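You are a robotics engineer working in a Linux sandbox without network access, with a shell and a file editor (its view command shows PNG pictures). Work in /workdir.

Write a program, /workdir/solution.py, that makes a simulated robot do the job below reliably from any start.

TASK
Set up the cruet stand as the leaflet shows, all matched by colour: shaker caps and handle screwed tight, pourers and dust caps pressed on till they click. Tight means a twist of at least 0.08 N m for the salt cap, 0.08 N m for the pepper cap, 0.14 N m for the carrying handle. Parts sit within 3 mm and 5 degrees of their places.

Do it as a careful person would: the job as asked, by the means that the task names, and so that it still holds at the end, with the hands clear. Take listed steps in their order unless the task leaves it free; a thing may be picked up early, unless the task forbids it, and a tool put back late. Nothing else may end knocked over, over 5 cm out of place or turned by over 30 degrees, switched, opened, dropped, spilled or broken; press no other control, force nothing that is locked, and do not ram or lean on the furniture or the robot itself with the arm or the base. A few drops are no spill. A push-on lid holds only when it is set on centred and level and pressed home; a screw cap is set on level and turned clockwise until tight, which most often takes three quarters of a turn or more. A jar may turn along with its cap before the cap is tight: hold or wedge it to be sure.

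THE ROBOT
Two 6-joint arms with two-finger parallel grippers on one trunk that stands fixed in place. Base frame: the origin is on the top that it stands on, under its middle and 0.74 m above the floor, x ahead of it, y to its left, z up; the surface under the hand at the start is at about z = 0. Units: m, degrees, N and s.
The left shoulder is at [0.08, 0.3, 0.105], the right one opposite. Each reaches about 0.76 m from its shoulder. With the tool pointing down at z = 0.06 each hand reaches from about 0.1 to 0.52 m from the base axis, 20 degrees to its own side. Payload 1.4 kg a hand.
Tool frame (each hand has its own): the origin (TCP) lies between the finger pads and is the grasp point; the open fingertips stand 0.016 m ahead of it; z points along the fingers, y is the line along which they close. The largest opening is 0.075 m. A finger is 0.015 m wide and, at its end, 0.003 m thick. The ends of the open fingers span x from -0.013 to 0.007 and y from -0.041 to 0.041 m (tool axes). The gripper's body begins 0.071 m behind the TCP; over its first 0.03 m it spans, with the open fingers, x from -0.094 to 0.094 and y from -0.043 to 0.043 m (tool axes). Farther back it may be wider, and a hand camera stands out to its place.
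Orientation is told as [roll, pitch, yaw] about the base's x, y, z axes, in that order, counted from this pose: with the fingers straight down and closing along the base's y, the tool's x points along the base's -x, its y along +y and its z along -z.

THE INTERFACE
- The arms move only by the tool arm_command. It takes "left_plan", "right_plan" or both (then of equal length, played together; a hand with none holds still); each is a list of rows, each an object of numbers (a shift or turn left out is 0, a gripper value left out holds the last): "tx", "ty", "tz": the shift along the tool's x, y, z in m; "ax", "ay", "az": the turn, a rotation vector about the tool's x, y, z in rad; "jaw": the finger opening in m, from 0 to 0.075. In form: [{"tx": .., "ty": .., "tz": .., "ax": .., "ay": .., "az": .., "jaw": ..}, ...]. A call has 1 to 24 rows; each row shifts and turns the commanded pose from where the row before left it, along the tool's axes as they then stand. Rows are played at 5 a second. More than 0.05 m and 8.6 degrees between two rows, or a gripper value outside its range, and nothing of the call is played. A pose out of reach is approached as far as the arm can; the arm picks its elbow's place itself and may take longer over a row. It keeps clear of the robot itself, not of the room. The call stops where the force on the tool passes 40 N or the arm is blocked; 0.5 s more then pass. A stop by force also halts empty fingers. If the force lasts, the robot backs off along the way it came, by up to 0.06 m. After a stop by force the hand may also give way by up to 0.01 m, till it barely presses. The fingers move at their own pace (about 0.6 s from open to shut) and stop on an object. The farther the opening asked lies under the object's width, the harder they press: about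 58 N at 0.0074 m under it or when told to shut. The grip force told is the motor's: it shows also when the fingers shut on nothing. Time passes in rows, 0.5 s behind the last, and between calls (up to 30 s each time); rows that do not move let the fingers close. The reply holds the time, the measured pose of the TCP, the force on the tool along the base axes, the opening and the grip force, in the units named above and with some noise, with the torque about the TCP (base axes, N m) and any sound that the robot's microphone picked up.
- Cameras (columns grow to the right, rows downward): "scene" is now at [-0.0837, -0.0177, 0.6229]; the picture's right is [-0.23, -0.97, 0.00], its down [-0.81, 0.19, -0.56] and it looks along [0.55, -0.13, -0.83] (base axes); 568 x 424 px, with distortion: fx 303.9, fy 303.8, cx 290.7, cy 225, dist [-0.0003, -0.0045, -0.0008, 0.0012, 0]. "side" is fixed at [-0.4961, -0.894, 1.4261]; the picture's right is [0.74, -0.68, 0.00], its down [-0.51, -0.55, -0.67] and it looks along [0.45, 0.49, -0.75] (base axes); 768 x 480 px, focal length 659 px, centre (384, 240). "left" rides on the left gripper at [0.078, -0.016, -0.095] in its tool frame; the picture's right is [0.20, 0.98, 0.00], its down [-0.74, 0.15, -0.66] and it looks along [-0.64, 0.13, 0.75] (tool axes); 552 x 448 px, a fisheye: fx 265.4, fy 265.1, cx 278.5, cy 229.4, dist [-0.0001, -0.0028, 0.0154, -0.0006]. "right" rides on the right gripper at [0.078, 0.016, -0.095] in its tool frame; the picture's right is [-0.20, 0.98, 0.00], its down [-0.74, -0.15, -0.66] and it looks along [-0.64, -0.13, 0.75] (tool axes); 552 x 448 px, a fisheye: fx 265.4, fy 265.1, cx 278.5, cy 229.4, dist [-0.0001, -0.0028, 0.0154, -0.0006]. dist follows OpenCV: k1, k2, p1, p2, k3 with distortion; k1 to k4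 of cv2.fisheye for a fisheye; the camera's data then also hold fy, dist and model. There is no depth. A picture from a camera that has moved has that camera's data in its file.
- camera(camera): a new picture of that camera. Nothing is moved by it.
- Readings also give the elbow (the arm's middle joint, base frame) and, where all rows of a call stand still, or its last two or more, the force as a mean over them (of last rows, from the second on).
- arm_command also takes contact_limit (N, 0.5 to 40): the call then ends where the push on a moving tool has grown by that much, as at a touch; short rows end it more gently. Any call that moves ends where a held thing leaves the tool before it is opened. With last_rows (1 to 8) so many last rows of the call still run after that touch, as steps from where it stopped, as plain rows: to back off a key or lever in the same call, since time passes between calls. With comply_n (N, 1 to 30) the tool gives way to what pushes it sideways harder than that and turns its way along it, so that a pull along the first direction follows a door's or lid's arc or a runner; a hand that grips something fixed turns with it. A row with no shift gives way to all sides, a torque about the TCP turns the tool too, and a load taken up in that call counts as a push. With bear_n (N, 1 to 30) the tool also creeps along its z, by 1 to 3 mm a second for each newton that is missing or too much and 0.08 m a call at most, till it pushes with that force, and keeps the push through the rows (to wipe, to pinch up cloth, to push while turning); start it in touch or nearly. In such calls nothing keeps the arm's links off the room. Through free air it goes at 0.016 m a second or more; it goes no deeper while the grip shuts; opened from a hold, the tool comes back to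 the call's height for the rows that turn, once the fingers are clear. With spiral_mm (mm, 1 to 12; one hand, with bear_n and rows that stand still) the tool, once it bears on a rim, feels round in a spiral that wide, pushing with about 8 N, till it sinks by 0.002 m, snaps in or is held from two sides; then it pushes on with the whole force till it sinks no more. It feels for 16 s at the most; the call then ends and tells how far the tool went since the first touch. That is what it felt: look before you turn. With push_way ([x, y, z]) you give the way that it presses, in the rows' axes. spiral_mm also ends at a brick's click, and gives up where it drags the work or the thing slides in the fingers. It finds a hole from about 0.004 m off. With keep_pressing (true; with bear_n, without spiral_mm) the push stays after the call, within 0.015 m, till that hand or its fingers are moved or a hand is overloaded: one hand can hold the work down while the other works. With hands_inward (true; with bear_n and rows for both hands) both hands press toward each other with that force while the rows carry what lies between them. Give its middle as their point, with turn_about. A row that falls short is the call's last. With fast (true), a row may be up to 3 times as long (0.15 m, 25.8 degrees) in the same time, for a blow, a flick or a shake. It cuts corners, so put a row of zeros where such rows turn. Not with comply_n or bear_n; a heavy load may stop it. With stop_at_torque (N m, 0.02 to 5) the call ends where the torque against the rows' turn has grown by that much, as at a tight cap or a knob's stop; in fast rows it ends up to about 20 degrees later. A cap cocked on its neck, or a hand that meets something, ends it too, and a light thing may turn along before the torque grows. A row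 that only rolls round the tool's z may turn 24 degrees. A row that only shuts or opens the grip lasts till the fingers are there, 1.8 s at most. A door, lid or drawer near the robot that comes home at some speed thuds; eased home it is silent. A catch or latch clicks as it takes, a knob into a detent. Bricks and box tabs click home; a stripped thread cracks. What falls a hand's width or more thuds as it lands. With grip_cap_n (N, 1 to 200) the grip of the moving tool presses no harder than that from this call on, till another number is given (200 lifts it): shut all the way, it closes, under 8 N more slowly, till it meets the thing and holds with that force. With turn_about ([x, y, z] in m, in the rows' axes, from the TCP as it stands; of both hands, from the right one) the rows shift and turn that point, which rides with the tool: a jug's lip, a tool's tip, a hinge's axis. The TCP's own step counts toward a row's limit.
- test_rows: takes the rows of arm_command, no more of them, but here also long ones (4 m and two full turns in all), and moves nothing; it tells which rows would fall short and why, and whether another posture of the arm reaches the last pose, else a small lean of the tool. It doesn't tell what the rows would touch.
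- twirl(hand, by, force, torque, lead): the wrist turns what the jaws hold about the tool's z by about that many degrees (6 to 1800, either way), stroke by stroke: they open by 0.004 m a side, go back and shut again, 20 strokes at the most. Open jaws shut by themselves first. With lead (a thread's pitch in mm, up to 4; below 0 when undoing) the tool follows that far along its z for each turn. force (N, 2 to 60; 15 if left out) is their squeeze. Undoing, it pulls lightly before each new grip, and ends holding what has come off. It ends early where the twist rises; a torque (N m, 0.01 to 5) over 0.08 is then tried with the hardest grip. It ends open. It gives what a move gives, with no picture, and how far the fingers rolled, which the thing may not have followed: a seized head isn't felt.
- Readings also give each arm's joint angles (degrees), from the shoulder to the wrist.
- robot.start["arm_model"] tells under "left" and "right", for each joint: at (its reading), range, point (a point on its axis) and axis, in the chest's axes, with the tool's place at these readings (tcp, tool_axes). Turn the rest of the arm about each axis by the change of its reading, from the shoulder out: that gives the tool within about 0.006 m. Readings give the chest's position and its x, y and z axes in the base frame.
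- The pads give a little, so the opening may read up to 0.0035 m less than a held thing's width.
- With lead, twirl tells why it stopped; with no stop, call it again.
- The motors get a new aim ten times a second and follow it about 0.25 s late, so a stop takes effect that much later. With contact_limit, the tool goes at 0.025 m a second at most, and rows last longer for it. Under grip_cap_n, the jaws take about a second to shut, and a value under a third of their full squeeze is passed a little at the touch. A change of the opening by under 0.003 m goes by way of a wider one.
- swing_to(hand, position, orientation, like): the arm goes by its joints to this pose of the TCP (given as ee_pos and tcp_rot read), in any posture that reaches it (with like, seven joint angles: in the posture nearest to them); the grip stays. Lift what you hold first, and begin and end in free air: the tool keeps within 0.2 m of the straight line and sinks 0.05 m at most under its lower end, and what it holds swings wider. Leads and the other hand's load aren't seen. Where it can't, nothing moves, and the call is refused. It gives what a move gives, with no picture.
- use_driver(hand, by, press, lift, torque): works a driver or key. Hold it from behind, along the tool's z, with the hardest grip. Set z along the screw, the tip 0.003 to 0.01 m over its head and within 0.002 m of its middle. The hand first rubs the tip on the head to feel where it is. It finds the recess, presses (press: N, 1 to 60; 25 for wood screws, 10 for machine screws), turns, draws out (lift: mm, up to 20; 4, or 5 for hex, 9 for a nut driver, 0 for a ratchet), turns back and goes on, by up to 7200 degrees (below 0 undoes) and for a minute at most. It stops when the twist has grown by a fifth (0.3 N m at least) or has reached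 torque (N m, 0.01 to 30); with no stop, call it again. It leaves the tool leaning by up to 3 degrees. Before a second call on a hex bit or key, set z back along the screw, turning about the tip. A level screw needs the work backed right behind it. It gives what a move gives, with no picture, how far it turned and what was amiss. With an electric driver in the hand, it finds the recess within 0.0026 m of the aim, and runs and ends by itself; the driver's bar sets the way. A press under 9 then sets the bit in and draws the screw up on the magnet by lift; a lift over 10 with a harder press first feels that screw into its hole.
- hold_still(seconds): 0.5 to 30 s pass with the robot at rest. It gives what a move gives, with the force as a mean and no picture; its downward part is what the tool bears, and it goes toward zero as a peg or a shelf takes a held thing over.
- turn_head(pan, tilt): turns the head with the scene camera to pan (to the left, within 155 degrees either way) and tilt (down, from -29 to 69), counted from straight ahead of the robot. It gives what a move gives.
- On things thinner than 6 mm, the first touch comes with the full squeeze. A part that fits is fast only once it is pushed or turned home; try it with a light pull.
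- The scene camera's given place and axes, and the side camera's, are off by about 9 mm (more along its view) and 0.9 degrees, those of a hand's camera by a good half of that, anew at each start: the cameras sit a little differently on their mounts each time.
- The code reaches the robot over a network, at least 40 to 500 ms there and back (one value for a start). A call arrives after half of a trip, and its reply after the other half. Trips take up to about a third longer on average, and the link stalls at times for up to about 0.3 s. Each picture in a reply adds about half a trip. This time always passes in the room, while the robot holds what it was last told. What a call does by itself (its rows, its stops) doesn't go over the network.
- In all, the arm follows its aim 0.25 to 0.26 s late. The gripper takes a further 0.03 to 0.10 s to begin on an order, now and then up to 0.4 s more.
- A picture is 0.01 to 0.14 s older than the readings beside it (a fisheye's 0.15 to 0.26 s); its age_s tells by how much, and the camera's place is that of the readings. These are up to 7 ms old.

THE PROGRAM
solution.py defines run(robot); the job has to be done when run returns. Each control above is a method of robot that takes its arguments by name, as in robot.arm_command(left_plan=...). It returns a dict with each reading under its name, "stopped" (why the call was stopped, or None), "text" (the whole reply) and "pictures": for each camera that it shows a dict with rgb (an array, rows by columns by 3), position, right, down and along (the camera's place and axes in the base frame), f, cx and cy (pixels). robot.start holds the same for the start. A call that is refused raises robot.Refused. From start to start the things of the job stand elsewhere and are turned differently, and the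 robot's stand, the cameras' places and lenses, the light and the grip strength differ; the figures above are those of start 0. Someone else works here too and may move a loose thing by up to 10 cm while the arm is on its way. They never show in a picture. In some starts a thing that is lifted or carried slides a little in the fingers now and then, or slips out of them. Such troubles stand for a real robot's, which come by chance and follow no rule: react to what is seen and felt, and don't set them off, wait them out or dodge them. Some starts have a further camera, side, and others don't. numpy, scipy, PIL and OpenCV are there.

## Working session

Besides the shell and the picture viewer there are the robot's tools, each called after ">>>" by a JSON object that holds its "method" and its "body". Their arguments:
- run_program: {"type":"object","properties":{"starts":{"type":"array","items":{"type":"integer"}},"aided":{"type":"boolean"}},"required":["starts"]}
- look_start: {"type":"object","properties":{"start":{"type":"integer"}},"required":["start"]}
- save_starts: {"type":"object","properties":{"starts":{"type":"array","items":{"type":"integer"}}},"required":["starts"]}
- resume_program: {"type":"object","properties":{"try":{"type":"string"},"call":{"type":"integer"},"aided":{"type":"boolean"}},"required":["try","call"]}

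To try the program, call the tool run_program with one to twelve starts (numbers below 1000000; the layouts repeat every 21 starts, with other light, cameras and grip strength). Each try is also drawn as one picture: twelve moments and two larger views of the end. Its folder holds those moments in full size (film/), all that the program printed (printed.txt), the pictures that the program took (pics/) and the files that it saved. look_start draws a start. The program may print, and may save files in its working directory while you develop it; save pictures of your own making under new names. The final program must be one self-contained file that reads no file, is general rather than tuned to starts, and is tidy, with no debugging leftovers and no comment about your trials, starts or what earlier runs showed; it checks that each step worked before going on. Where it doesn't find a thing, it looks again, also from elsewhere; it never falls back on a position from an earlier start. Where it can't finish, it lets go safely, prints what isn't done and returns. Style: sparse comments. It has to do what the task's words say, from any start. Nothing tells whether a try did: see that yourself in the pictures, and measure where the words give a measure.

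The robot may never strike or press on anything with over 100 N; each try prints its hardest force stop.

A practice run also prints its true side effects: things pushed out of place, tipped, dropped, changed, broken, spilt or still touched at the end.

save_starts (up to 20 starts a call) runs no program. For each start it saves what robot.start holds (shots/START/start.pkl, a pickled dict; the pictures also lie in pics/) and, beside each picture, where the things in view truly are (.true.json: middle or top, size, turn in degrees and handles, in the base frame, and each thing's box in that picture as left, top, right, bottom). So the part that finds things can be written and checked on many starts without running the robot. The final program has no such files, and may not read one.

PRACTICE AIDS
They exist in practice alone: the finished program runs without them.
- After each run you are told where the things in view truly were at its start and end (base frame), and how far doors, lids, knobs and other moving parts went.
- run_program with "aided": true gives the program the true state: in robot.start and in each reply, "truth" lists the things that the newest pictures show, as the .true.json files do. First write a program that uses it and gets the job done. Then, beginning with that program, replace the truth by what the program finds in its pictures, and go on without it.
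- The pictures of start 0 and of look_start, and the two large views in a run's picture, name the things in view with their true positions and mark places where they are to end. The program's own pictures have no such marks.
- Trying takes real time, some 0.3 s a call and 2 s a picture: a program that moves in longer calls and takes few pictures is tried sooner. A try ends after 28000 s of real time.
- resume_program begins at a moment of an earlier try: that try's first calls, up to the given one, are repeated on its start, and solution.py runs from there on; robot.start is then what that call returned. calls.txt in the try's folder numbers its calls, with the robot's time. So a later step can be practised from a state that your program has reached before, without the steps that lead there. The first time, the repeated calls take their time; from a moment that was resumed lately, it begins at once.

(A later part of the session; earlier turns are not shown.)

```bash
cd /workdir/src; cat geo.py vision.py parts.py belief.py
```

```text
import time

import cv2
import numpy as np
from scipy.sparse.csgraph import dijkstra
from scipy.spatial import ConvexHull

DOWN = np.diag([-1.0, 1.0, -1.0])
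UP = np.array([0.0, 0.0, 1.0])
norm = np.linalg.norm


# ---- Geometry

def vec(*a):
    return np.array(a, float)


def unit(v):
    return v / (norm(v, axis=-1, keepdims=True) + 1e-12)


def wrap(a, period=360.0):
    return (a + period / 2) % period - period / 2


def expm(w):
    return cv2.Rodrigues(np.asarray(w, float).reshape(3, 1))[0]


def logm(R):
    v = vec(R[2, 1] - R[1, 2], R[0, 2] - R[2, 0], R[1, 0] - R[0, 1]) / 2
    s, c = norm(v), (np.trace(R) - 1) / 2
    if s < 1e-6 and c < 0:
        return cv2.Rodrigues(np.array(R))[0].ravel()
    return v * (np.arctan2(s, c) / s if s > 1e-9 else 1.0)


def turn(axis, rad):
    R = np.zeros(np.shape(rad) + (3, 3))
    i, j = (axis + 1) % 3, (axis + 2) % 3
    R[..., axis, axis] = 1
    R[..., i, i] = R[..., j, j] = np.cos(rad)
    R[..., j, i], R[..., i, j] = np.sin(rad), -np.sin(rad)
    return R


def rotx(deg):
    return turn(0, np.radians(deg))


def roty(deg):
    return turn(1, np.radians(deg))


def rotz(deg):
    return turn(2, np.radians(deg))


def pose(p=(0, 0, 0), R=np.eye(3)):
    T = np.zeros(np.broadcast_shapes(np.shape(p)[:-1], np.shape(R)[:-2]) + (4, 4))
    T[..., :3, :3], T[..., :3, 3], T[..., 3, 3] = R, p, 1
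    return T


def twist(x):
    return pose(x[:3], expm(x[3:6]))


def inv(T):
    R = np.swapaxes(T[..., :3, :3], -1, -2)
    return pose(-(R @ T[..., :3, 3:])[..., 0], R)


def apply(T, P):
    moved = np.asarray(P, float) @ np.swapaxes(T[..., :3, :3], -1, -2)
    return moved + (T[..., None, :3, 3] if np.ndim(P) > 1 else T[..., :3, 3])


def raised(T, dz):
    return pose(np.multiply.outer(dz, UP)) @ T


def between(A, B, s):
    return pose(A[:3, 3] + s * (B[:3, 3] - A[:3, 3]), A[:3, :3] @ expm(s * logm(A[:3, :3].T @ B[:3, :3])))


def gap(A, B):
    """Distance in m and angle in degrees between two poses."""
    return norm(A[:3, 3] - B[:3, 3]), np.degrees(norm(logm(A[:3, :3].T @ B[:3, :3])))


def tilt_of(T):
    return np.degrees(np.arccos(np.clip(T[..., 2, 2], -1, 1)))


def yaw_of(T):
    return np.degrees(np.arctan2(T[..., 1, 0] - T[..., 0, 1], T[..., 0, 0] + T[..., 1, 1]))


def square_up(M):
    u, _, v = np.linalg.svd(M)
    return u @ v


def tool_pose(p, yaw, lean):
    """Tool heading along yaw, its fingers leaning that far ahead from straight down."""
    return pose(p, rotz(yaw) @ roty(-np.asarray(lean)) @ DOWN)


class Chain:
    """Kinematics of one arm; all methods also take stacks of postures or poses."""

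    AXES = (2, 1, 1, 1, 0, 2)

    def __init__(self, model, chest):
        real = [0, 1, 3, 4, 5, 6]
        points, axes = apply(chest, np.array(model['point'])[real]), np.array(model['axis'])[real] @ chest[:3, :3].T
        tool = chest @ pose(model['tcp'], square_up(np.array(model['tool_axes']).T))
        wrist = points[4] + axes[4] * (axes[4] @ (points[5] - points[4]))
        self.foot = vec(*points[0, :2], points[1, 2])
        self.offset = norm(points[1] - self.foot)
        self.lengths = norm(np.diff([*points[1:4], wrist], axis=0), axis=1)
        self.steps = [self.foot, vec(self.offset, 0, 0), *np.outer(self.lengths, UP), np.zeros(3)]
        self.tip = -apply(inv(tool), wrist)
        self.limits = np.zeros((2, 6))
        q = self.ik(tool)[0]
        signs = np.sign(np.sum(self.frames(q)[2] * axes, 1))
        self.limits = np.sort(q + signs * np.radians(np.array(model['range']).T - model['at'])[:, real], 0)
        self.limits[0, 2] = np.radians(20)

    def frames(self, q):
        R, p, points, axes = np.eye(3), np.zeros(q.shape[:-1] + (3,)), [], []
        for k, axis in enumerate(self.AXES):
            p = p + R @ self.steps[k]
            R = R @ turn(axis, q[..., k])
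            points.append(p)
            axes.append(R[..., axis])
        return pose(p + R @ self.tip, R), np.stack(points, -2), np.stack(axes, -2)

    def fk(self, q):
        return self.frames(q)[0]

    def jacobian(self, q, at):
        _, points, axes = self.frames(q)
        return np.vstack([np.cross(axes, at - points).T, axes.T])

    def margin(self, q):
        return np.degrees(np.minimum(q - self.limits[0], self.limits[1] - q).min(-1))

    def limited(self, q):
        return np.clip(q, self.limits[0] + 0.008, self.limits[1] - 0.008)

    def ik(self, T):
        """Joint angles for T and their least margin in degrees, which is below 0 out of reach."""
        upper, fore, last = self.lengths
        w = T[..., :3, 3] - T[..., :3, :3] @ self.tip - self.foot
        pan = np.arctan2(w[..., 1], w[..., 0])
        M = turn(2, -pan) @ T[..., :3, :3]
        pitch = np.arctan2(M[..., 0, 2], M[..., 2, 2]) % (2 * np.pi)
        r, z = np.hypot(w[..., 0], w[..., 1]) - self.offset - last * np.sin(pitch), w[..., 2] - last * np.cos(pitch)
        elbow = np.arccos(np.clip((r * r + z * z - upper ** 2 - fore ** 2) / (2 * upper * fore), -1, 1))
        shoulder = np.arctan2(r, z) - np.arctan2(fore * np.sin(elbow), upper + fore * np.cos(elbow))
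        side, roll = -np.arcsin(np.clip(M[..., 1, 2], -1, 1)), np.arctan2(M[..., 1, 0], M[..., 1, 1])
        q = np.stack([pan, shoulder, elbow, pitch - shoulder - elbow, side, roll], -1)
        return q, self.margin(q)


# ---- Pictures and outlines

GREEN, RED, BLUE, DARK, WOOD, WHITE, METAL, PLAIN = range(8)


def ramp(x, a, b):
    return np.clip((x - a) / (b - a), 0, 1)


def blur(image, sigma):
    return cv2.GaussianBlur(image, (0, 0), sigma)


class Picture:
    def __init__(self, data):
        self.rgb = blur(np.ascontiguousarray(data['rgb'][:, :, :3]).astype(np.float32), 0.7)
        self.size = vec(self.rgb.shape[1], self.rgb.shape[0])
        self.focal = vec(data['f'], data.get('fy', data['f']))
        self.centre = vec(data['cx'], data['cy']) - 0.5
        self.dist = np.r_[data.get('dist', []), np.zeros(5)][:5]
        self.fisheye = data.get('model') == 'fisheye'
        self.given = pose(data['position'], square_up(np.array([data['right'], data['down'], data['along']]).T))
        self.maps, self.tensors, self.fan = {}, {}, None

    def project(self, P):
        x, y, z, d = P[..., 0], P[..., 1], P[..., 2], self.dist
        if self.fisheye:
            r = np.hypot(x, y) + 1e-12
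            t = np.arctan2(r, z)
            s = np.minimum(t * t, 2.0)
            k = t * (1 + s * (d[0] + s * (d[1] + s * (d[2] + s * d[3])))) / r
            a, b = x * k, y * k
        else:
            z = np.maximum(z, 1e-4)
            x, y = x / z, y / z
            s = np.minimum(x * x + y * y, 4.0)
            k = 1 + s * (d[0] + s * (d[1] + s * d[4]))
            a = x * k + 2 * d[2] * x * y + d[3] * (s + 2 * x * x)
            b = y * k + d[2] * (s + 2 * y * y) + 2 * d[3] * x * y
        return np.stack([a, b], -1) * self.focal + self.centre

    def rays(self, uv):
        goal = (np.asarray(uv, float) - self.centre) / self.focal
        m = goal.copy()
        for _ in range(6):
            r = norm(m, axis=-1, keepdims=True) + 1e-12
            P = np.concatenate([m * np.sin(r) / r, np.cos(r)] if self.fisheye else [m, np.ones_like(r)], -1)
            m = m + goal - (self.project(P) - self.centre) / self.focal
        return unit(P)

    def all_rays(self):
        if self.fan is None:
            self.fan = self.rays(np.stack(np.meshgrid(*[np.arange(0, n, 2) for n in self.size]), -1))
        return self.fan

    def covers(self, uv, margin=4):
        inside = np.all((uv > margin) & (uv < self.size - 1 - margin), -1)
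        return inside & (norm(uv - self.centre, axis=-1) < 1.06 * self.focal[0] - margin) if self.fisheye else inside

    def sample(self, uv, image):
        at = uv.reshape(len(uv), -1, 2).astype(np.float32)
        out = cv2.remap(image, at, None, cv2.INTER_LINEAR, borderMode=cv2.BORDER_REPLICATE)
        return out.reshape(uv.shape[:-1] + image.shape[2:])

    def colour(self, which):
        """How much each pixel looks like that colour, from 0 to 1."""
        if not self.maps:
            r, g, b = cv2.split(np.log(self.rgb + 8))
            hue, cold, light = 1.5 * g - r - 0.5 * b, b - r, np.maximum(np.maximum(r, g), b)
            light = light - np.percentile(light[::4, ::4], 80)
            green, red, blue = ramp(hue, 0.06, 0.22), ramp(-hue, 0.14, 0.32), ramp(cold, -0.62, -0.25)
            grey = (1 - green) * (1 - red) * ramp(cold, 0.25, 0.0)
            dark = grey * ramp(light + 0.5 * np.clip(-cold - 0.3, 0, 0.6), -0.25, -0.65)
            blue *= (1 - green) * np.maximum(ramp(light + 0.6 * np.clip(-cold - 0.1, 0, 1), -0.1, -0.5), ramp(cold, -0.1, 0.15))
            self.maps = {GREEN: green, RED: red, BLUE: np.maximum(blue, 0.7 * dark), DARK: dark,
                         WHITE: grey * ramp(cold, -0.62, -0.42) * ramp(light, -0.7, -0.3),
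                         WOOD: grey * ramp(cold, -0.45, -0.6) * ramp(light, -1.0, -0.6)}
        return self.maps[which]

    def texture(self, sigma):
        if sigma not in self.tensors:
            x, y = [cv2.Sobel(self.rgb, cv2.CV_32F, *d) / 8 / np.sqrt(self.rgb.mean(2, keepdims=True) / 100 + 0.25) for d in ((1, 0), (0, 1))]
            t = cv2.merge([np.mean(a * b, 2) for a, b in ((x, x), (x, y), (y, y))])
            self.tensors[sigma] = blur(t / (t[..., :1] + t[..., 2:] + 16), sigma)
        return self.tensors[sigma]

    def grain(self, uv, n, sigma=0.7):
        """How strongly the picture changes across each normal and along it, from 0 to 1."""
        t = self.sample(uv, self.texture(sigma))
        across = t[..., 0] * n[..., 0] ** 2 + 2 * t[..., 1] * n[..., 0] * n[..., 1] + t[..., 2] * n[..., 1] ** 2
        return across, t[..., 0] + t[..., 2] - across

    def gradient(self, uv, n, reach):
        """Colour gradient along each normal, in half-pixel steps from -reach to reach."""
        s = np.arange(-2 * reach - 1, 2 * reach + 2) / 2
        line = uv[:, None] + n[:, None] * s[None, :, None]
        along = np.stack([n[:, 1], -n[:, 0]], -1)[:, None]
        c = sum(self.sample(line + k * along, self.rgb) for k in (-1, 0, 1)) / 3
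        g = (c[:, 2:] - c[:, :-2]) / np.sqrt(c[:, 1:-1].mean(-1, keepdims=True) / 100 + 0.25)
        return s[1:-1], np.sqrt(np.mean(g * g, -1))

    def edges(self, uv, n, reach):
        """Offsets and strengths (0 to 1) of the strongest edges along each normal."""
        s, g = self.gradient(uv, n, reach)
        a, b, c = g[:, :-2], g[:, 1:-1], g[:, 2:]
        strength = np.where((b > a) & (b >= c), b * b / (b * b + 25), 0)
        offset = s[1:-1] + 0.25 * (a - c) / np.minimum(a - 2 * b + c, -1e-6)
        best = np.argsort(-strength, 1)[:, :4]
        return np.take_along_axis(offset, best, 1), np.take_along_axis(strength, best, 1)


def circle(r, z, at=(0, 0), n=24):
    a = np.arange(n) * 2 * np.pi / n
    return np.c_[at[0] + r * np.cos(a), at[1] + r * np.sin(a), np.full(n, z)]


def rectangle(hx, hy, z, at=(0, 0), corner=0.0):
    return np.array([[at[0] + sx * (hx - corner) + corner * np.cos(a), at[1] + sy * (hy - corner) + corner * np.sin(a), z]
                     for k, (sx, sy) in enumerate(((1, 1), (-1, 1), (-1, -1), (1, -1)))
                     for a in np.radians(90 * k + np.linspace(0, 90, 4 if corner else 1))])


class Shape:
    """Convex solids that give outlines, hide what lies behind them and stand in the way. Built in mm."""

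    def __init__(self):
        self.solids, self.blocks, self.low, self.high = [], [], np.inf, -np.inf
        self.edges, self.corners = np.zeros((0, 15)), np.zeros((0, 3))

    def solid(self, *rings, colour=PLAIN, weight=1.0, crease=0.0, keep=None):
        P = np.vstack(rings) / 1000
        hull = ConvexHull(P)
        self.solids.append((np.unique(hull.equations.round(7), axis=0), P.mean(0), norm(P - P.mean(0), axis=1).max()))
        self.corners = np.vstack([self.corners, P[hull.vertices]])
        self.middle = (self.corners.min(0) + self.corners.max(0)) / 2
        self.radius = norm(self.corners - self.middle, axis=1).max()
        rows = []
        for i, face in enumerate(hull.simplices):
            for k, j in enumerate(hull.neighbors[i]):
                a, b, ends = hull.equations[i, :3], hull.equations[j, :3], (P[face[k - 1]], P[face[k - 2]])
                if i < j and a @ b < 0.99999 and weight and (keep is None or keep(*ends)):
                    rows.append(np.r_[ends[0], ends[1], a, b, weight, crease * (a @ b < 0.75), colour])
        self.edges = np.vstack([self.edges] + rows)
        return self

    def block(self, low, high, is_round=False):
        self.blocks.append((np.add(low, high) / 2000, np.subtract(high, low) / 2000, is_round))
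        self.low, self.high = np.minimum(self.low, np.divide(low, 1000)), np.maximum(self.high, np.divide(high, 1000))
        return self

    def box(self, low, high, **look):
        middle, half = np.add(low, high) / 2, np.subtract(high, low) / 2
        return self.block(low, high).solid(*[rectangle(*half[:2], z, middle) for z in (low[2], high[2])], **look)

    def round(self, r0, r1, z0, z1, at=(0, 0), **look):
        r = max(r0, r1)
        self.block((at[0] - r, at[1] - r, z0), (at[0] + r, at[1] + r, z1), True)
        return self.solid(circle(r0, z0, at), circle(r1, z1, at), **look)

    def lines(self, P, facing=UP, weight=1.0):
        rows = [np.r_[a, b, facing, facing, 0, weight, PLAIN] for a, b in zip(P / 1000, np.roll(P, -1, 0) / 1000)]
        self.edges = np.vstack([self.edges] + rows)
        return self

    def outline(self, eye, step):
        """Points on the edges that show from eye: place, direction, outward normal if any, weight and colour."""
        E = self.edges
        view = unit(eye - (E[:, :3] + E[:, 3:6]) / 2)
        f1, f2 = np.sum(view * E[:, 6:9], 1), np.sum(view * E[:, 9:12], 1)
        w = np.where(f1 * f2 < 0, E[:, 12], np.where(np.minimum(f1, f2) > 0.12, E[:, 13], 0))
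        E, view, rim, w = E[w > 0], view[w > 0], (f1 * f2 < 0)[w > 0], w[w > 0]
        d = E[:, 3:6] - E[:, :3]
        across = np.cross(d, view)
        length = norm(across, axis=1)
        sign = np.where(np.sum(across * (E[:, 6:9] + E[:, 9:12]), 1) < 0, -1.0, 1.0)[:, None]
        ends = np.cumsum(length)
        s = np.arange(step / 2, length.sum(), step)
        i = np.minimum(np.searchsorted(ends, s), len(ends) - 1)
        P = E[i, 3:6] - d[i] * ((ends[i] - s) / length[i])[:, None]
        shown = ~self.hides(eye, P, -0.00025)
        P, i = P[shown], i[shown]
        outward = (unit(across) * sign * rim[:, None])[i]
        free = rim[i] & ~self.hides(eye, eye + 3 * (P + 0.001 * outward - eye))
        return P, unit(d * sign)[i], outward, w[i], np.where(free, E[i, 14], PLAIN).astype(int)

    def hides(self, eye, P, grow=0.0):
        hidden = np.zeros(len(P), bool)
        some = np.flatnonzero(passes(eye, P, self.middle[None], self.radius + abs(grow)))
        for planes, middle, radius in self.solids if len(some) else ():
            near = some[passes(eye, P[some], middle[None], radius + abs(grow)) & ~hidden[some]]
< truncated lines 359-458 >
...3)]
        r = outer / 2
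        balls += [(x, r, z, r) for x in np.linspace(front - r, back + r, 3 + int((front - back) / (2.2 * r + 5)))]
    return np.array(balls) / 1000


FINGER_BALLS = finger_balls()
PALM = Shape().box((-96, -50, -100), (14, 50, -57), weight=0).round(32, 32, -190, -100, (-44, 0), weight=0)
PALM_BALLS = np.array([(x, y, -77, 19) for x in (-78, -54, -29, -4) for y in (-31, 0, 31)]
                      + [(-44, 0, z, 34) for z in (-105, -135, -166)] + [(-80, 0, -100, 22)]) / 1000
MAST = Shape().block((-75, -55, 0), (35, 55, 700), True).round(55, 50, 0, 40, weight=0)
FOOTING = Shape().block((-14, -84, -150), (14, 84, -60))
PEDESTAL = Shape().block((-55, -55, -105), (55, 55, 45), True).box((-42, -105, -105), (42, 105, -99), weight=0)


# ---- What is known of the arms, the cameras and the things

def skew(v):
    return np.cross(np.eye(3), v)


def spread(shift, height, tilt, yaw):
    """Standard deviations of a pose, from mm and degrees."""
    return np.r_[vec(shift, shift, height) / 1000, np.radians([tilt, tilt, yaw])]


class Body:
    """A shape with an uncertain pose, which may ride on an arm or on another body."""

    def __init__(self, belief, shape=None, name=''):
        self.belief, self.shape, self.name = belief, shape, name
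        self.local, self.carrier = None, None
        self.girth = shape and np.prod(np.ptp(shape.corners, axis=0) / 2) ** (1 / 3)
        self.span = belief.enrol(self, np.zeros(6))

    def known(self):
        return self.local is not None and (not isinstance(self.carrier, Body) or self.carrier.known())

    def pose(self):
        return self.local if self.carrier is None else self.carrier.pose() @ self.local

    def motion(self, at):
        """How a point riding on the body shifts, and how the body turns, with each unknown."""
        if self.carrier is None:
            G, R = np.zeros((6, len(self.belief.cov))), np.eye(3)
        else:
            G, R = self.carrier.motion(at), self.carrier.pose()[:3, :3]
        G[:, self.span] += np.block([[R, skew(self.pose()[:3, 3] - at) @ R], [0 * R, R]])
        return G

    def nudge(self, d):
        if self.local is not None:
            self.local = pose(self.local[:3, 3] + d[:3], expm(d[3:]) @ self.local[:3, :3])

    def put(self, T, sigma, carrier=None):
        self.carrier, self.local = carrier, T if carrier is None else inv(carrier.pose()) @ T
        self.belief.cov[self.span] = self.belief.cov[:, self.span] = 0
        self.loosen(sigma)

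    def loosen(self, sigma):
        self.belief.cov[self.span, self.span] += np.diag(np.square(sigma))

    def centre(self):
        return apply(self.pose(), self.shape.middle)

    def rides_on(self, other):
        return self.carrier is other or isinstance(self.carrier, Body) and self.carrier.rides_on(other)


class Linkage:
    """An arm as it truly stands: its readings plus errors that the pictures bring to light."""

    WANDER = np.radians([0.12, 0.12, 0.12, 0.2, 0.2, 0.25])
    MIDDLE = np.radians([0, 10, 100, 50, 0, 0])

    def __init__(self, belief, chain, q):
        self.belief, self.chain, self.q, self.errors = belief, chain, q, np.zeros(24)
        offsets, gains, sag = [1, 1, 1, 2.5, 2.5, 3], [0.4, 0.4, 0.4, 0.6, 0.6, 0.6], [0, 1.5, 1.5, 4, 4, 4]
        self.span = belief.enrol(self, np.r_[np.radians(offsets + gains + sag), self.WANDER])
        self.cached = None

    def basis(self, q):
        T, points, axes = self.chain.frames(q)
        lever = np.cross(axes, apply(T, vec(-0.035, 0, -0.1)) - points)[:, 2]
        return np.hstack([np.eye(6), np.diag(q - self.MIDDLE), np.diag(lever), np.eye(6)])

    def error(self, q):
        return self.basis(q) @ self.errors

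    def state(self):
        if self.cached is None:
            basis = self.basis(self.q)
            q = self.q + basis @ self.errors
            self.cached = (q, basis) + self.chain.frames(q)
        return self.cached

    def posture(self):
        return self.state()[0]

    def pose(self):
        return self.state()[2]

    def motion(self, at):
        _, basis, _, points, axes = self.state()
        G = np.zeros((6, len(self.belief.cov)))
        G[:, self.span] = np.vstack([np.cross(axes, at - points).T, axes.T]) @ basis
        return G

    def nudge(self, d):
        self.errors, self.cached = self.errors + d, None

    def loosen(self, sigma):
        span = slice(self.span.start, self.span.start + 6)
        self.belief.cov[span, span] += np.eye(6) * sigma[3] ** 2

    def moved_to(self, q):
        step = np.degrees(np.abs(q - self.q))
        kept = np.exp(-step / 25 - step.sum() / 400 - 0.1 * ramp(step, 0.15, 0.8))
        span, cov = slice(self.span.stop - 6, self.span.stop), self.belief.cov
        cov[span] *= kept[:, None]
        cov[:, span] *= kept
        cov[span, span] += np.diag(self.WANDER ** 2 * (1 - kept ** 2))
        self.errors = np.r_[self.errors[:18], self.errors[18:] * kept]
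        self.q, self.cached = q, None


class View:
    """A picture with its camera and the parts of the robot that stood in the way."""

    def __init__(self, picture, camera, shapes, balls):
        self.picture, self.camera, self.slack = picture, camera, 0.12
        eye = camera.pose()
        self.shapes, self.balls = [(s, inv(eye) @ T) for s, T in shapes], np.c_[apply(inv(eye), balls[:, :3]), balls[:, 3]]

    def pose(self):
        return self.camera.pose() if self.camera else self.anchor.pose() @ self.local

    def motion(self, at):
        return (self.camera or self.anchor).motion(at)

    def freeze(self, anchor):
        self.anchor, self.local, self.camera, self.slack = anchor, inv(anchor.pose()) @ self.pose(), None, 0.8

    def shows(self, P, bodies, own=None):
        """Which of the points lie in the picture with nothing in front of them."""
        T = self.pose()
        Pc = apply(inv(T), P)
        shown = self.picture.covers(self.picture.project(Pc)) & (Pc[:, 2] > 0.01)
        Pc = Pc - 0.002 * unit(Pc)
        shown &= ~passes(np.zeros(3), Pc, self.balls[:, :3], self.balls[:, 3])
        for shape, M, grow in [(*pair, 0.001) for pair in self.shapes] + [(b.shape, inv(T) @ b.pose(), 0) for b in bodies]:
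            if shape is not own and shown.any():
                back = inv(M)
                shown[shown] = ~shape.hides(back[:3, 3], apply(back, Pc[shown]), grow)
        return shown


class Sighting:
    """The outline of one shape in one view."""

    def __init__(self, view, shape, T, others, step=2.5):
        self.view, self.shape = view, shape
        eye = apply(inv(T), view.pose()[:3, 3])
        self.scale = view.picture.focal[0] / max(norm(eye - shape.middle), 0.06)
        self.spacing = max(step, shape.radius * self.scale / 30)
        traced = shape.outline(eye, self.spacing / self.scale)
        shown = view.shows(apply(T, traced[0]), others, shape)
        self.P, self.D, self.outward, self.w, self.colours = [a[shown] for a in traced]
        self.share = self.w.sum() / max(traced[3].sum(), 1e-9)
        self.support = self.filled = self.contrast = 0.0

    def place(self, T):
        picture, M = self.view.picture, inv(self.view.pose()) @ T
        self.uv = picture.project(apply(M, self.P))
        t = unit(picture.project(apply(M, self.P + 1e-4 * self.D)) - self.uv)
        self.n = np.stack([-t[:, 1], t[:, 0]], 1)
        return self

    def slopes(self, T, at):
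        """How each point's pixel moves as the shape shifts and turns about at."""
        P, back = apply(T, self.P), inv(self.view.pose())
        G = np.stack([self.view.picture.project(apply(back, P + 1e-5 * e)) - self.uv for e in np.eye(3)], -1) / 1e-5
        return np.concatenate([G, np.cross((P - at)[:, None], G)], -1)

    def colouring(self, shifts, depth=2.0):
        """For each shift in the picture, how much of the shape's colour lies just inside and outside the outline."""
        inside, outside, total = np.zeros(len(shifts)), np.zeros(len(shifts)), 1e-9
        for colour in set(self.colours) - {PLAIN}:
            i = np.flatnonzero(self.colours == colour)
            at, n, picture = self.uv[i, None] + shifts, self.n[i, None], self.view.picture
            if colour == METAL:
                inner, outer = picture.grain(at, n)
            else:
                inner, outer = [picture.sample(at + d * n, picture.colour(colour)) for d in (-depth, depth)]
            inside += self.w[i] @ inner
            outside += self.w[i] @ outer
            total += self.w[i].sum()
        return inside / total, outside / total

    def judge(self):
        offsets, strengths = self.view.picture.edges(self.uv, self.n, 2)
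        self.support = self.w @ (strengths * np.exp(-0.5 * (offsets / 0.9) ** 2)).max(1) / self.w.sum()
        inside, outside = self.colouring(np.zeros((1, 2)))
        self.filled, self.contrast = inside[0], inside[0] - outside[0]
        return self


def grid(reach, step):
    line = np.arange(-int(reach / step), int(reach / step) + 1) * float(step)
    return np.stack(np.meshgrid(line, line), -1).reshape(-1, 2)


class Belief:
    """A Kalman filter over all bodies and linkages, fed with the edges in the pictures."""

    def __init__(self):
        self.cov, self.members = np.zeros((0, 0)), []

    def enrol(self, member, sigma):
        n = len(self.cov)
        self.cov = np.pad(self.cov, (0, len(sigma))) + np.diag(np.r_[np.zeros(n), np.square(sigma)])
        self.members.append(member)
        return slice(n, n + len(sigma))

    def nudge(self, d):
        for member in self.members:
            member.nudge(d[member.span])

    def save(self):
        return self.cov.copy(), [(m, {k: vars(m)[k] for k in ('local', 'carrier', 'errors', 'cached') if k in vars(m)}) for m in self.members]

    def restore(self, saved):
        self.cov = saved[0].copy()
        for member, values in saved[1]:
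            vars(member).update(values)

    def sightings(self, views, bodies, scene):
        found = []
        for view in views:
            for body in bodies:
                s = Sighting(view, body.shape, body.pose(), [b for b in scene if b is not body])
                if len(s.P) >= 8 and s.share > 0.1:
                    s.body = body
                    found.append(s.place(body.pose()))
        return found

    def linearise(self, s):
        T = s.body.pose()
        at = apply(T, s.P.mean(0))
        return s.place(T).slopes(T, at), s.body.motion(at) - s.view.motion(at)

    def catch(self, sightings):
        """Slide the outlines onto their colours, all in one consistent way, so that the fit to the edges starts near enough."""
        beams = [(0.0, np.zeros(len(self.cov)), self.cov)]
        for s in sorted(sightings, key=lambda s: -np.sum(s.colours != PLAIN) * s.share):
            A, G = self.linearise(s)
            G, slack = A.mean(0) @ G, np.eye(2) * (s.view.slack ** 2 + 0.3)
            sigma = np.sqrt(np.linalg.eigvalsh(G @ self.cov @ G.T + slack)[1])
            if sigma < 1.6 or np.sum(s.colours != PLAIN) < 6:
                continue
            shifts = grid(min(3.5 * sigma, 90), np.clip(sigma / 6, 1, 1.5 if METAL in s.colours else 4))
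            inside, outside = s.colouring(shifts, np.clip(sigma / 3, 1.5, max(1.5, s.scale * s.shape.radius / 6)))
            weight = min(np.sum(s.colours != PLAIN), 40) * s.share ** 0.5
            grown = list(beams)
            for value, total, cov in beams:
                back, misses = np.linalg.inv(G @ cov @ G.T + slack + np.eye(2) * (1 + sigma / 12) ** 2), shifts - G @ total
                score = weight * (inside - outside - 0.15) - 0.5 * np.sum(misses @ back * misses, 1)
                gain = cov @ G.T @ back
                for _ in range(2):
                    i = score.argmax()
                    grown.append((value + score[i], total + gain @ misses[i], cov - gain @ (G @ cov)))
                    score[norm(shifts - shifts[i], axis=1) < max(6, sigma)] = -1e9
            beams = sorted(grown, key=lambda beam: -beam[0])[:4]
        self.nudge(beams[0][1])
        return beams[0][1]

    def fit(self, sightings, total, reaches):
        """Iterated update on the edges; returns the whole change of the unknowns and their new covariance."""
        n = len(self.cov)
        for reach in reaches:
            terms = []
            for s in sightings:
                A, G = self.linearise(s)
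                J = np.c_[np.einsum('ij,ijk->ik', s.n, A), s.n, np.sum(s.outward ** 2, 1)]
                loose = np.hypot(vec(s.view.slack, s.view.slack, 0.3), 0.00012 * s.scale)
                terms.append((J, G, np.diag(np.r_[np.zeros(6), loose ** -2]), s.w, *s.view.picture.edges(s.uv, s.n, reach)))
            guesses = np.zeros((len(terms), 9))
            for width in np.geomspace(reach / 2, max(0.7, reach / 5), 3):
                H, b, kept = np.zeros((n, n)), np.zeros(n), []
                for (J, G, slack, w, offsets, strengths), y in zip(terms, guesses):
                    score = strengths * np.exp(-0.5 * ((offsets - (J @ y)[:, None]) / width) ** 2)
                    chosen = np.take_along_axis(offsets, score.argmax(1)[:, None], 1)[:, 0]
                    weighted = J.T * (w * score.max(1) / width ** 2)
                    h, g = weighted @ J + slack, weighted @ chosen
                    own = np.linalg.solve(h[6:, 6:], np.c_[h[6:, :6], g[6:]])
                    reduced = np.c_[h[:6, :6], g[:6]] - h[:6, 6:] @ own
                    H += G.T @ reduced[:, :6] @ G
                    b += G.T @ reduced[:, 6]
                    kept.append(own)
                cov = np.linalg.solve(np.eye(n) + self.cov @ H, self.cov)
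                step = cov @ (b + H @ total) - total
                for k, (term, own) in enumerate(zip(terms, kept)):
                    y = term[1] @ step
                    guesses[k] = np.r_[y, own[:, 6] - own[:, :6] @ y]
            self.nudge(step)
            total = total + step
        return total, (cov + cov.T) / 2

    def align(self, views, bodies, scene):
        """Bring the estimate in line with the views; returns every sighting, judged."""
        total = self.catch(self.sightings(views, bodies, scene))
        sightings = self.sightings(views, bodies, scene)
        if not sightings:
            return []
        total = self.fit(sightings, total, (6, 4))[0]
        sightings = [s.judge() for s in self.sightings(views, bodies, scene)]
        trusted = [s for s in sightings if plausible(s)]
        if trusted:
            self.cov = self.fit(trusted, total, (3, 2))[1]
        else:
            self.nudge(-total)
        return [s.place(s.body.pose()).judge() for s in sightings]


def plausible(s):
    coloured = np.sum(s.colours < WHITE) >= 6
    return s.support > 0.3 and s.filled > 0.3 if coloured else s.support > 0.22


def quality(sightings):
    weights = [min(s.w.sum(), 60) for s in sightings]
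    return np.dot(weights, [s.support for s in sightings]) / (sum(weights) + 3)
```

```bash
cd /workdir/src; tail -n 32 vision.py; cat parts.py
```

```text
        P, i = P[shown], i[shown]
        outward = (unit(across) * sign * rim[:, None])[i]
        free = rim[i] & ~self.hides(eye, eye + 3 * (P + 0.001 * outward - eye))
        return P, unit(d * sign)[i], outward, w[i], np.where(free, E[i, 14], PLAIN).astype(int)

    def hides(self, eye, P, grow=0.0):
        hidden = np.zeros(len(P), bool)
        some = np.flatnonzero(passes(eye, P, self.middle[None], self.radius + abs(grow)))
        for planes, middle, radius in self.solids if len(some) else ():
            near = some[passes(eye, P[some], middle[None], radius + abs(grow)) & ~hidden[some]]
            if len(near):
                rate = (P[near] - eye) @ planes[:, :3].T
                t = (grow - planes[:, :3] @ eye - planes[:, 3]) / np.where(np.abs(rate) < 1e-12, 1e-12, rate)
                enter = np.maximum(np.where(rate < 0, t, -np.inf).max(1), 0)
                hidden[near] = enter < np.minimum(np.where(rate >= 0, t, np.inf).min(1), 1)
        return hidden

    def distance(self, P):
        least = np.inf
        for middle, half, is_round in self.blocks:
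            d = np.abs(P - middle)
            d = np.stack([np.hypot(d[:, 0], d[:, 1]), d[:, 2]], 1) - half[1:] if is_round else d - half
            least = np.minimum(least, norm(np.maximum(d, 0), axis=1) + np.minimum(d.max(1), 0))
        return least


def passes(eye, P, centres, radii):
    """Whether the line from eye to each point runs through any of the balls."""
    D, C = P - eye, centres - eye
    along, length = D @ C.T, np.sum(D * D, 1)[:, None]
    t = np.clip(along / (length + 1e-12), 0, 1)
    return np.any(np.sum(C * C, 1) - 2 * t * along + t * t * length < radii ** 2, 1)


# ---- Shapes of the things and the robot, in mm

BOARD_TOP = 0.012
BASE_TOP = 0.028
POCKETS = {'cruet': (36, 58, 23.7), 'shaker': (-40, 58, 19.8)}
HOLDERS = ((56.5, 285), (56.5, -285), (-120, -362))
BASE_ON_BOARD = pose((0.04, 0, BOARD_TOP))
FINGER = ((15, 6.2, -6, 2.7, 0.1), (-11.8, 6.5, -28.7, 7.3, 0.7), (-28, 6.5, -43.4, 14, 2),
          (-52, 6.5, -66.9, 24, 3.2), (-62, 7, -90, 25, 3.2))


def board_shape():
    s = Shape().box((-165, -430, 0), (165, 430, 12), weight=0.15).box((153, -430, 12), (165, 430, 37), weight=0)
    for at in HOLDERS:
        s.round(16, 12.5, 12, 29, at, weight=0)
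    return s.block((228, -310, 0), (420, 290, 270))


def base_shape():
    s = Shape().box((-75, -100, 0), (75, 100, 28), weight=0.6, crease=0.8).round(3.3, 3.3, 28, 40, weight=0)
    s.edges[(s.edges[:, 2] == BASE_TOP) & (s.edges[:, 5] == BASE_TOP), 14] = WHITE
    for x, y, half in POCKETS.values():
        s.lines(rectangle(half, half, 28, (x, y))).lines(rectangle(half, half, 28, (x, -y)))
    return s


def bottle_shape(colour, half, corner, body, shoulder, top, neck, mouth):
    s = Shape().block((-half, -half, 0), (half, half, (body + shoulder) / 2))
    s.solid(rectangle(half, half, 0, corner=corner), rectangle(half, half, body, corner=corner), circle(neck, shoulder), colour=colour)
    return s.round(neck, neck, shoulder, top, colour=colour, crease=0.7).lines(circle(mouth, top), weight=0.7)


def cruet_shape(colour):
    return bottle_shape(colour, 23, 6.5, 85.5, 100, 118, 12.65, 8.45)


def shaker_shape(colour):
    return bottle_shape(colour, 18.8, 5, 47.6, 57.6, 70, 13.1, 10)


def cap_shape(colour):
    return Shape().round(17.4, 17.4, 0, 16, colour=colour, crease=0.5)


def dust_cap_shape(colour):
    return Shape().round(7.15, 7.15, 0, 20.5, colour=colour, crease=0.3)


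def pourer_shape(colour):
    s = Shape().round(6.9, 9, 0, 14, colour=DARK).round(12.9, 12.9, 14, 25.8, colour=colour, crease=0.5)
    return s.round(5.35, 5.35, 25.8, 40.7, colour=colour, crease=0.5).round(3.3, 3.3, 40.7, 54, weight=0.7)


def handle_shape(colour):
    s = Shape().round(9.7, 9.7, 0, 18.5, colour=colour, crease=0.5).round(3.9, 3.9, 18.5, 151, colour=colour)
    tube = [apply(pose((0, 0, 176), roty(a)) @ pose((0, 0, 23), roty(90)), circle(2.9, 0, n=8)) for a in range(0, 361, 20)]
    for a, b in zip(tube, tube[1:]):
        way = unit(b.mean(0) - a.mean(0))
        s.solid(a, b, colour=colour, keep=lambda p, q: abs(unit(p - q) @ way) > 0.95)
    return s.block((-26, -26, 153), (26, 26, 202), True)


def finger_shape(side):
    s = Shape()
    levels = [np.array([[x, side * y, z] for x, y in ((front, inner), (front, outer), (back, inner), (back, inner + 3))])
              for z, front, back, outer, inner in FINGER]
    for k in range(4):
        s.solid(levels[k], levels[k + 1], colour=DARK, weight=k < 3, keep=lambda p, q: abs(p[2] - q[2]) > 1e-4 or p[2] > 0)
    return s.solid(*[rectangle(50, 14, z, (-41, side * 13)) for z in (-55, -84)], weight=0)


def finger_balls():
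    """Rows of x, y, z and radius that fill one finger, counted from its pad."""
    balls = []
    for z in (13.7, 9, 4, -2, -8, -15, -23, -32, -42, -52, -66):
        front, back, outer = [np.interp(-z, [-level[0] for level in FINGER], [level[k] for level in FINGER]) for k in (1, 2, 3)]
        r = outer / 2
        balls += [(x, r, z, r) for x in np.linspace(front - r, back + r, 3 + int((front - back) / (2.2 * r + 5)))]
    return np.array(balls) / 1000


FINGER_BALLS = finger_balls()
PALM = Shape().box((-96, -50, -100), (14, 50, -57), weight=0).round(32, 32, -190, -100, (-44, 0), weight=0)
PALM_BALLS = np.array([(x, y, -77, 19) for x in (-78, -54, -29, -4) for y in (-31, 0, 31)]
                      + [(-44, 0, z, 34) for z in (-105, -135, -166)] + [(-80, 0, -100, 22)]) / 1000
MAST = Shape().block((-75, -55, 0), (35, 55, 700), True).round(55, 50, 0, 40, weight=0)
FOOTING = Shape().block((-14, -84, -150), (14, 84, -60))
PEDESTAL = Shape().block((-55, -55, -105), (55, 55, 45), True).box((-42, -105, -105), (42, 105, -99), weight=0)
```

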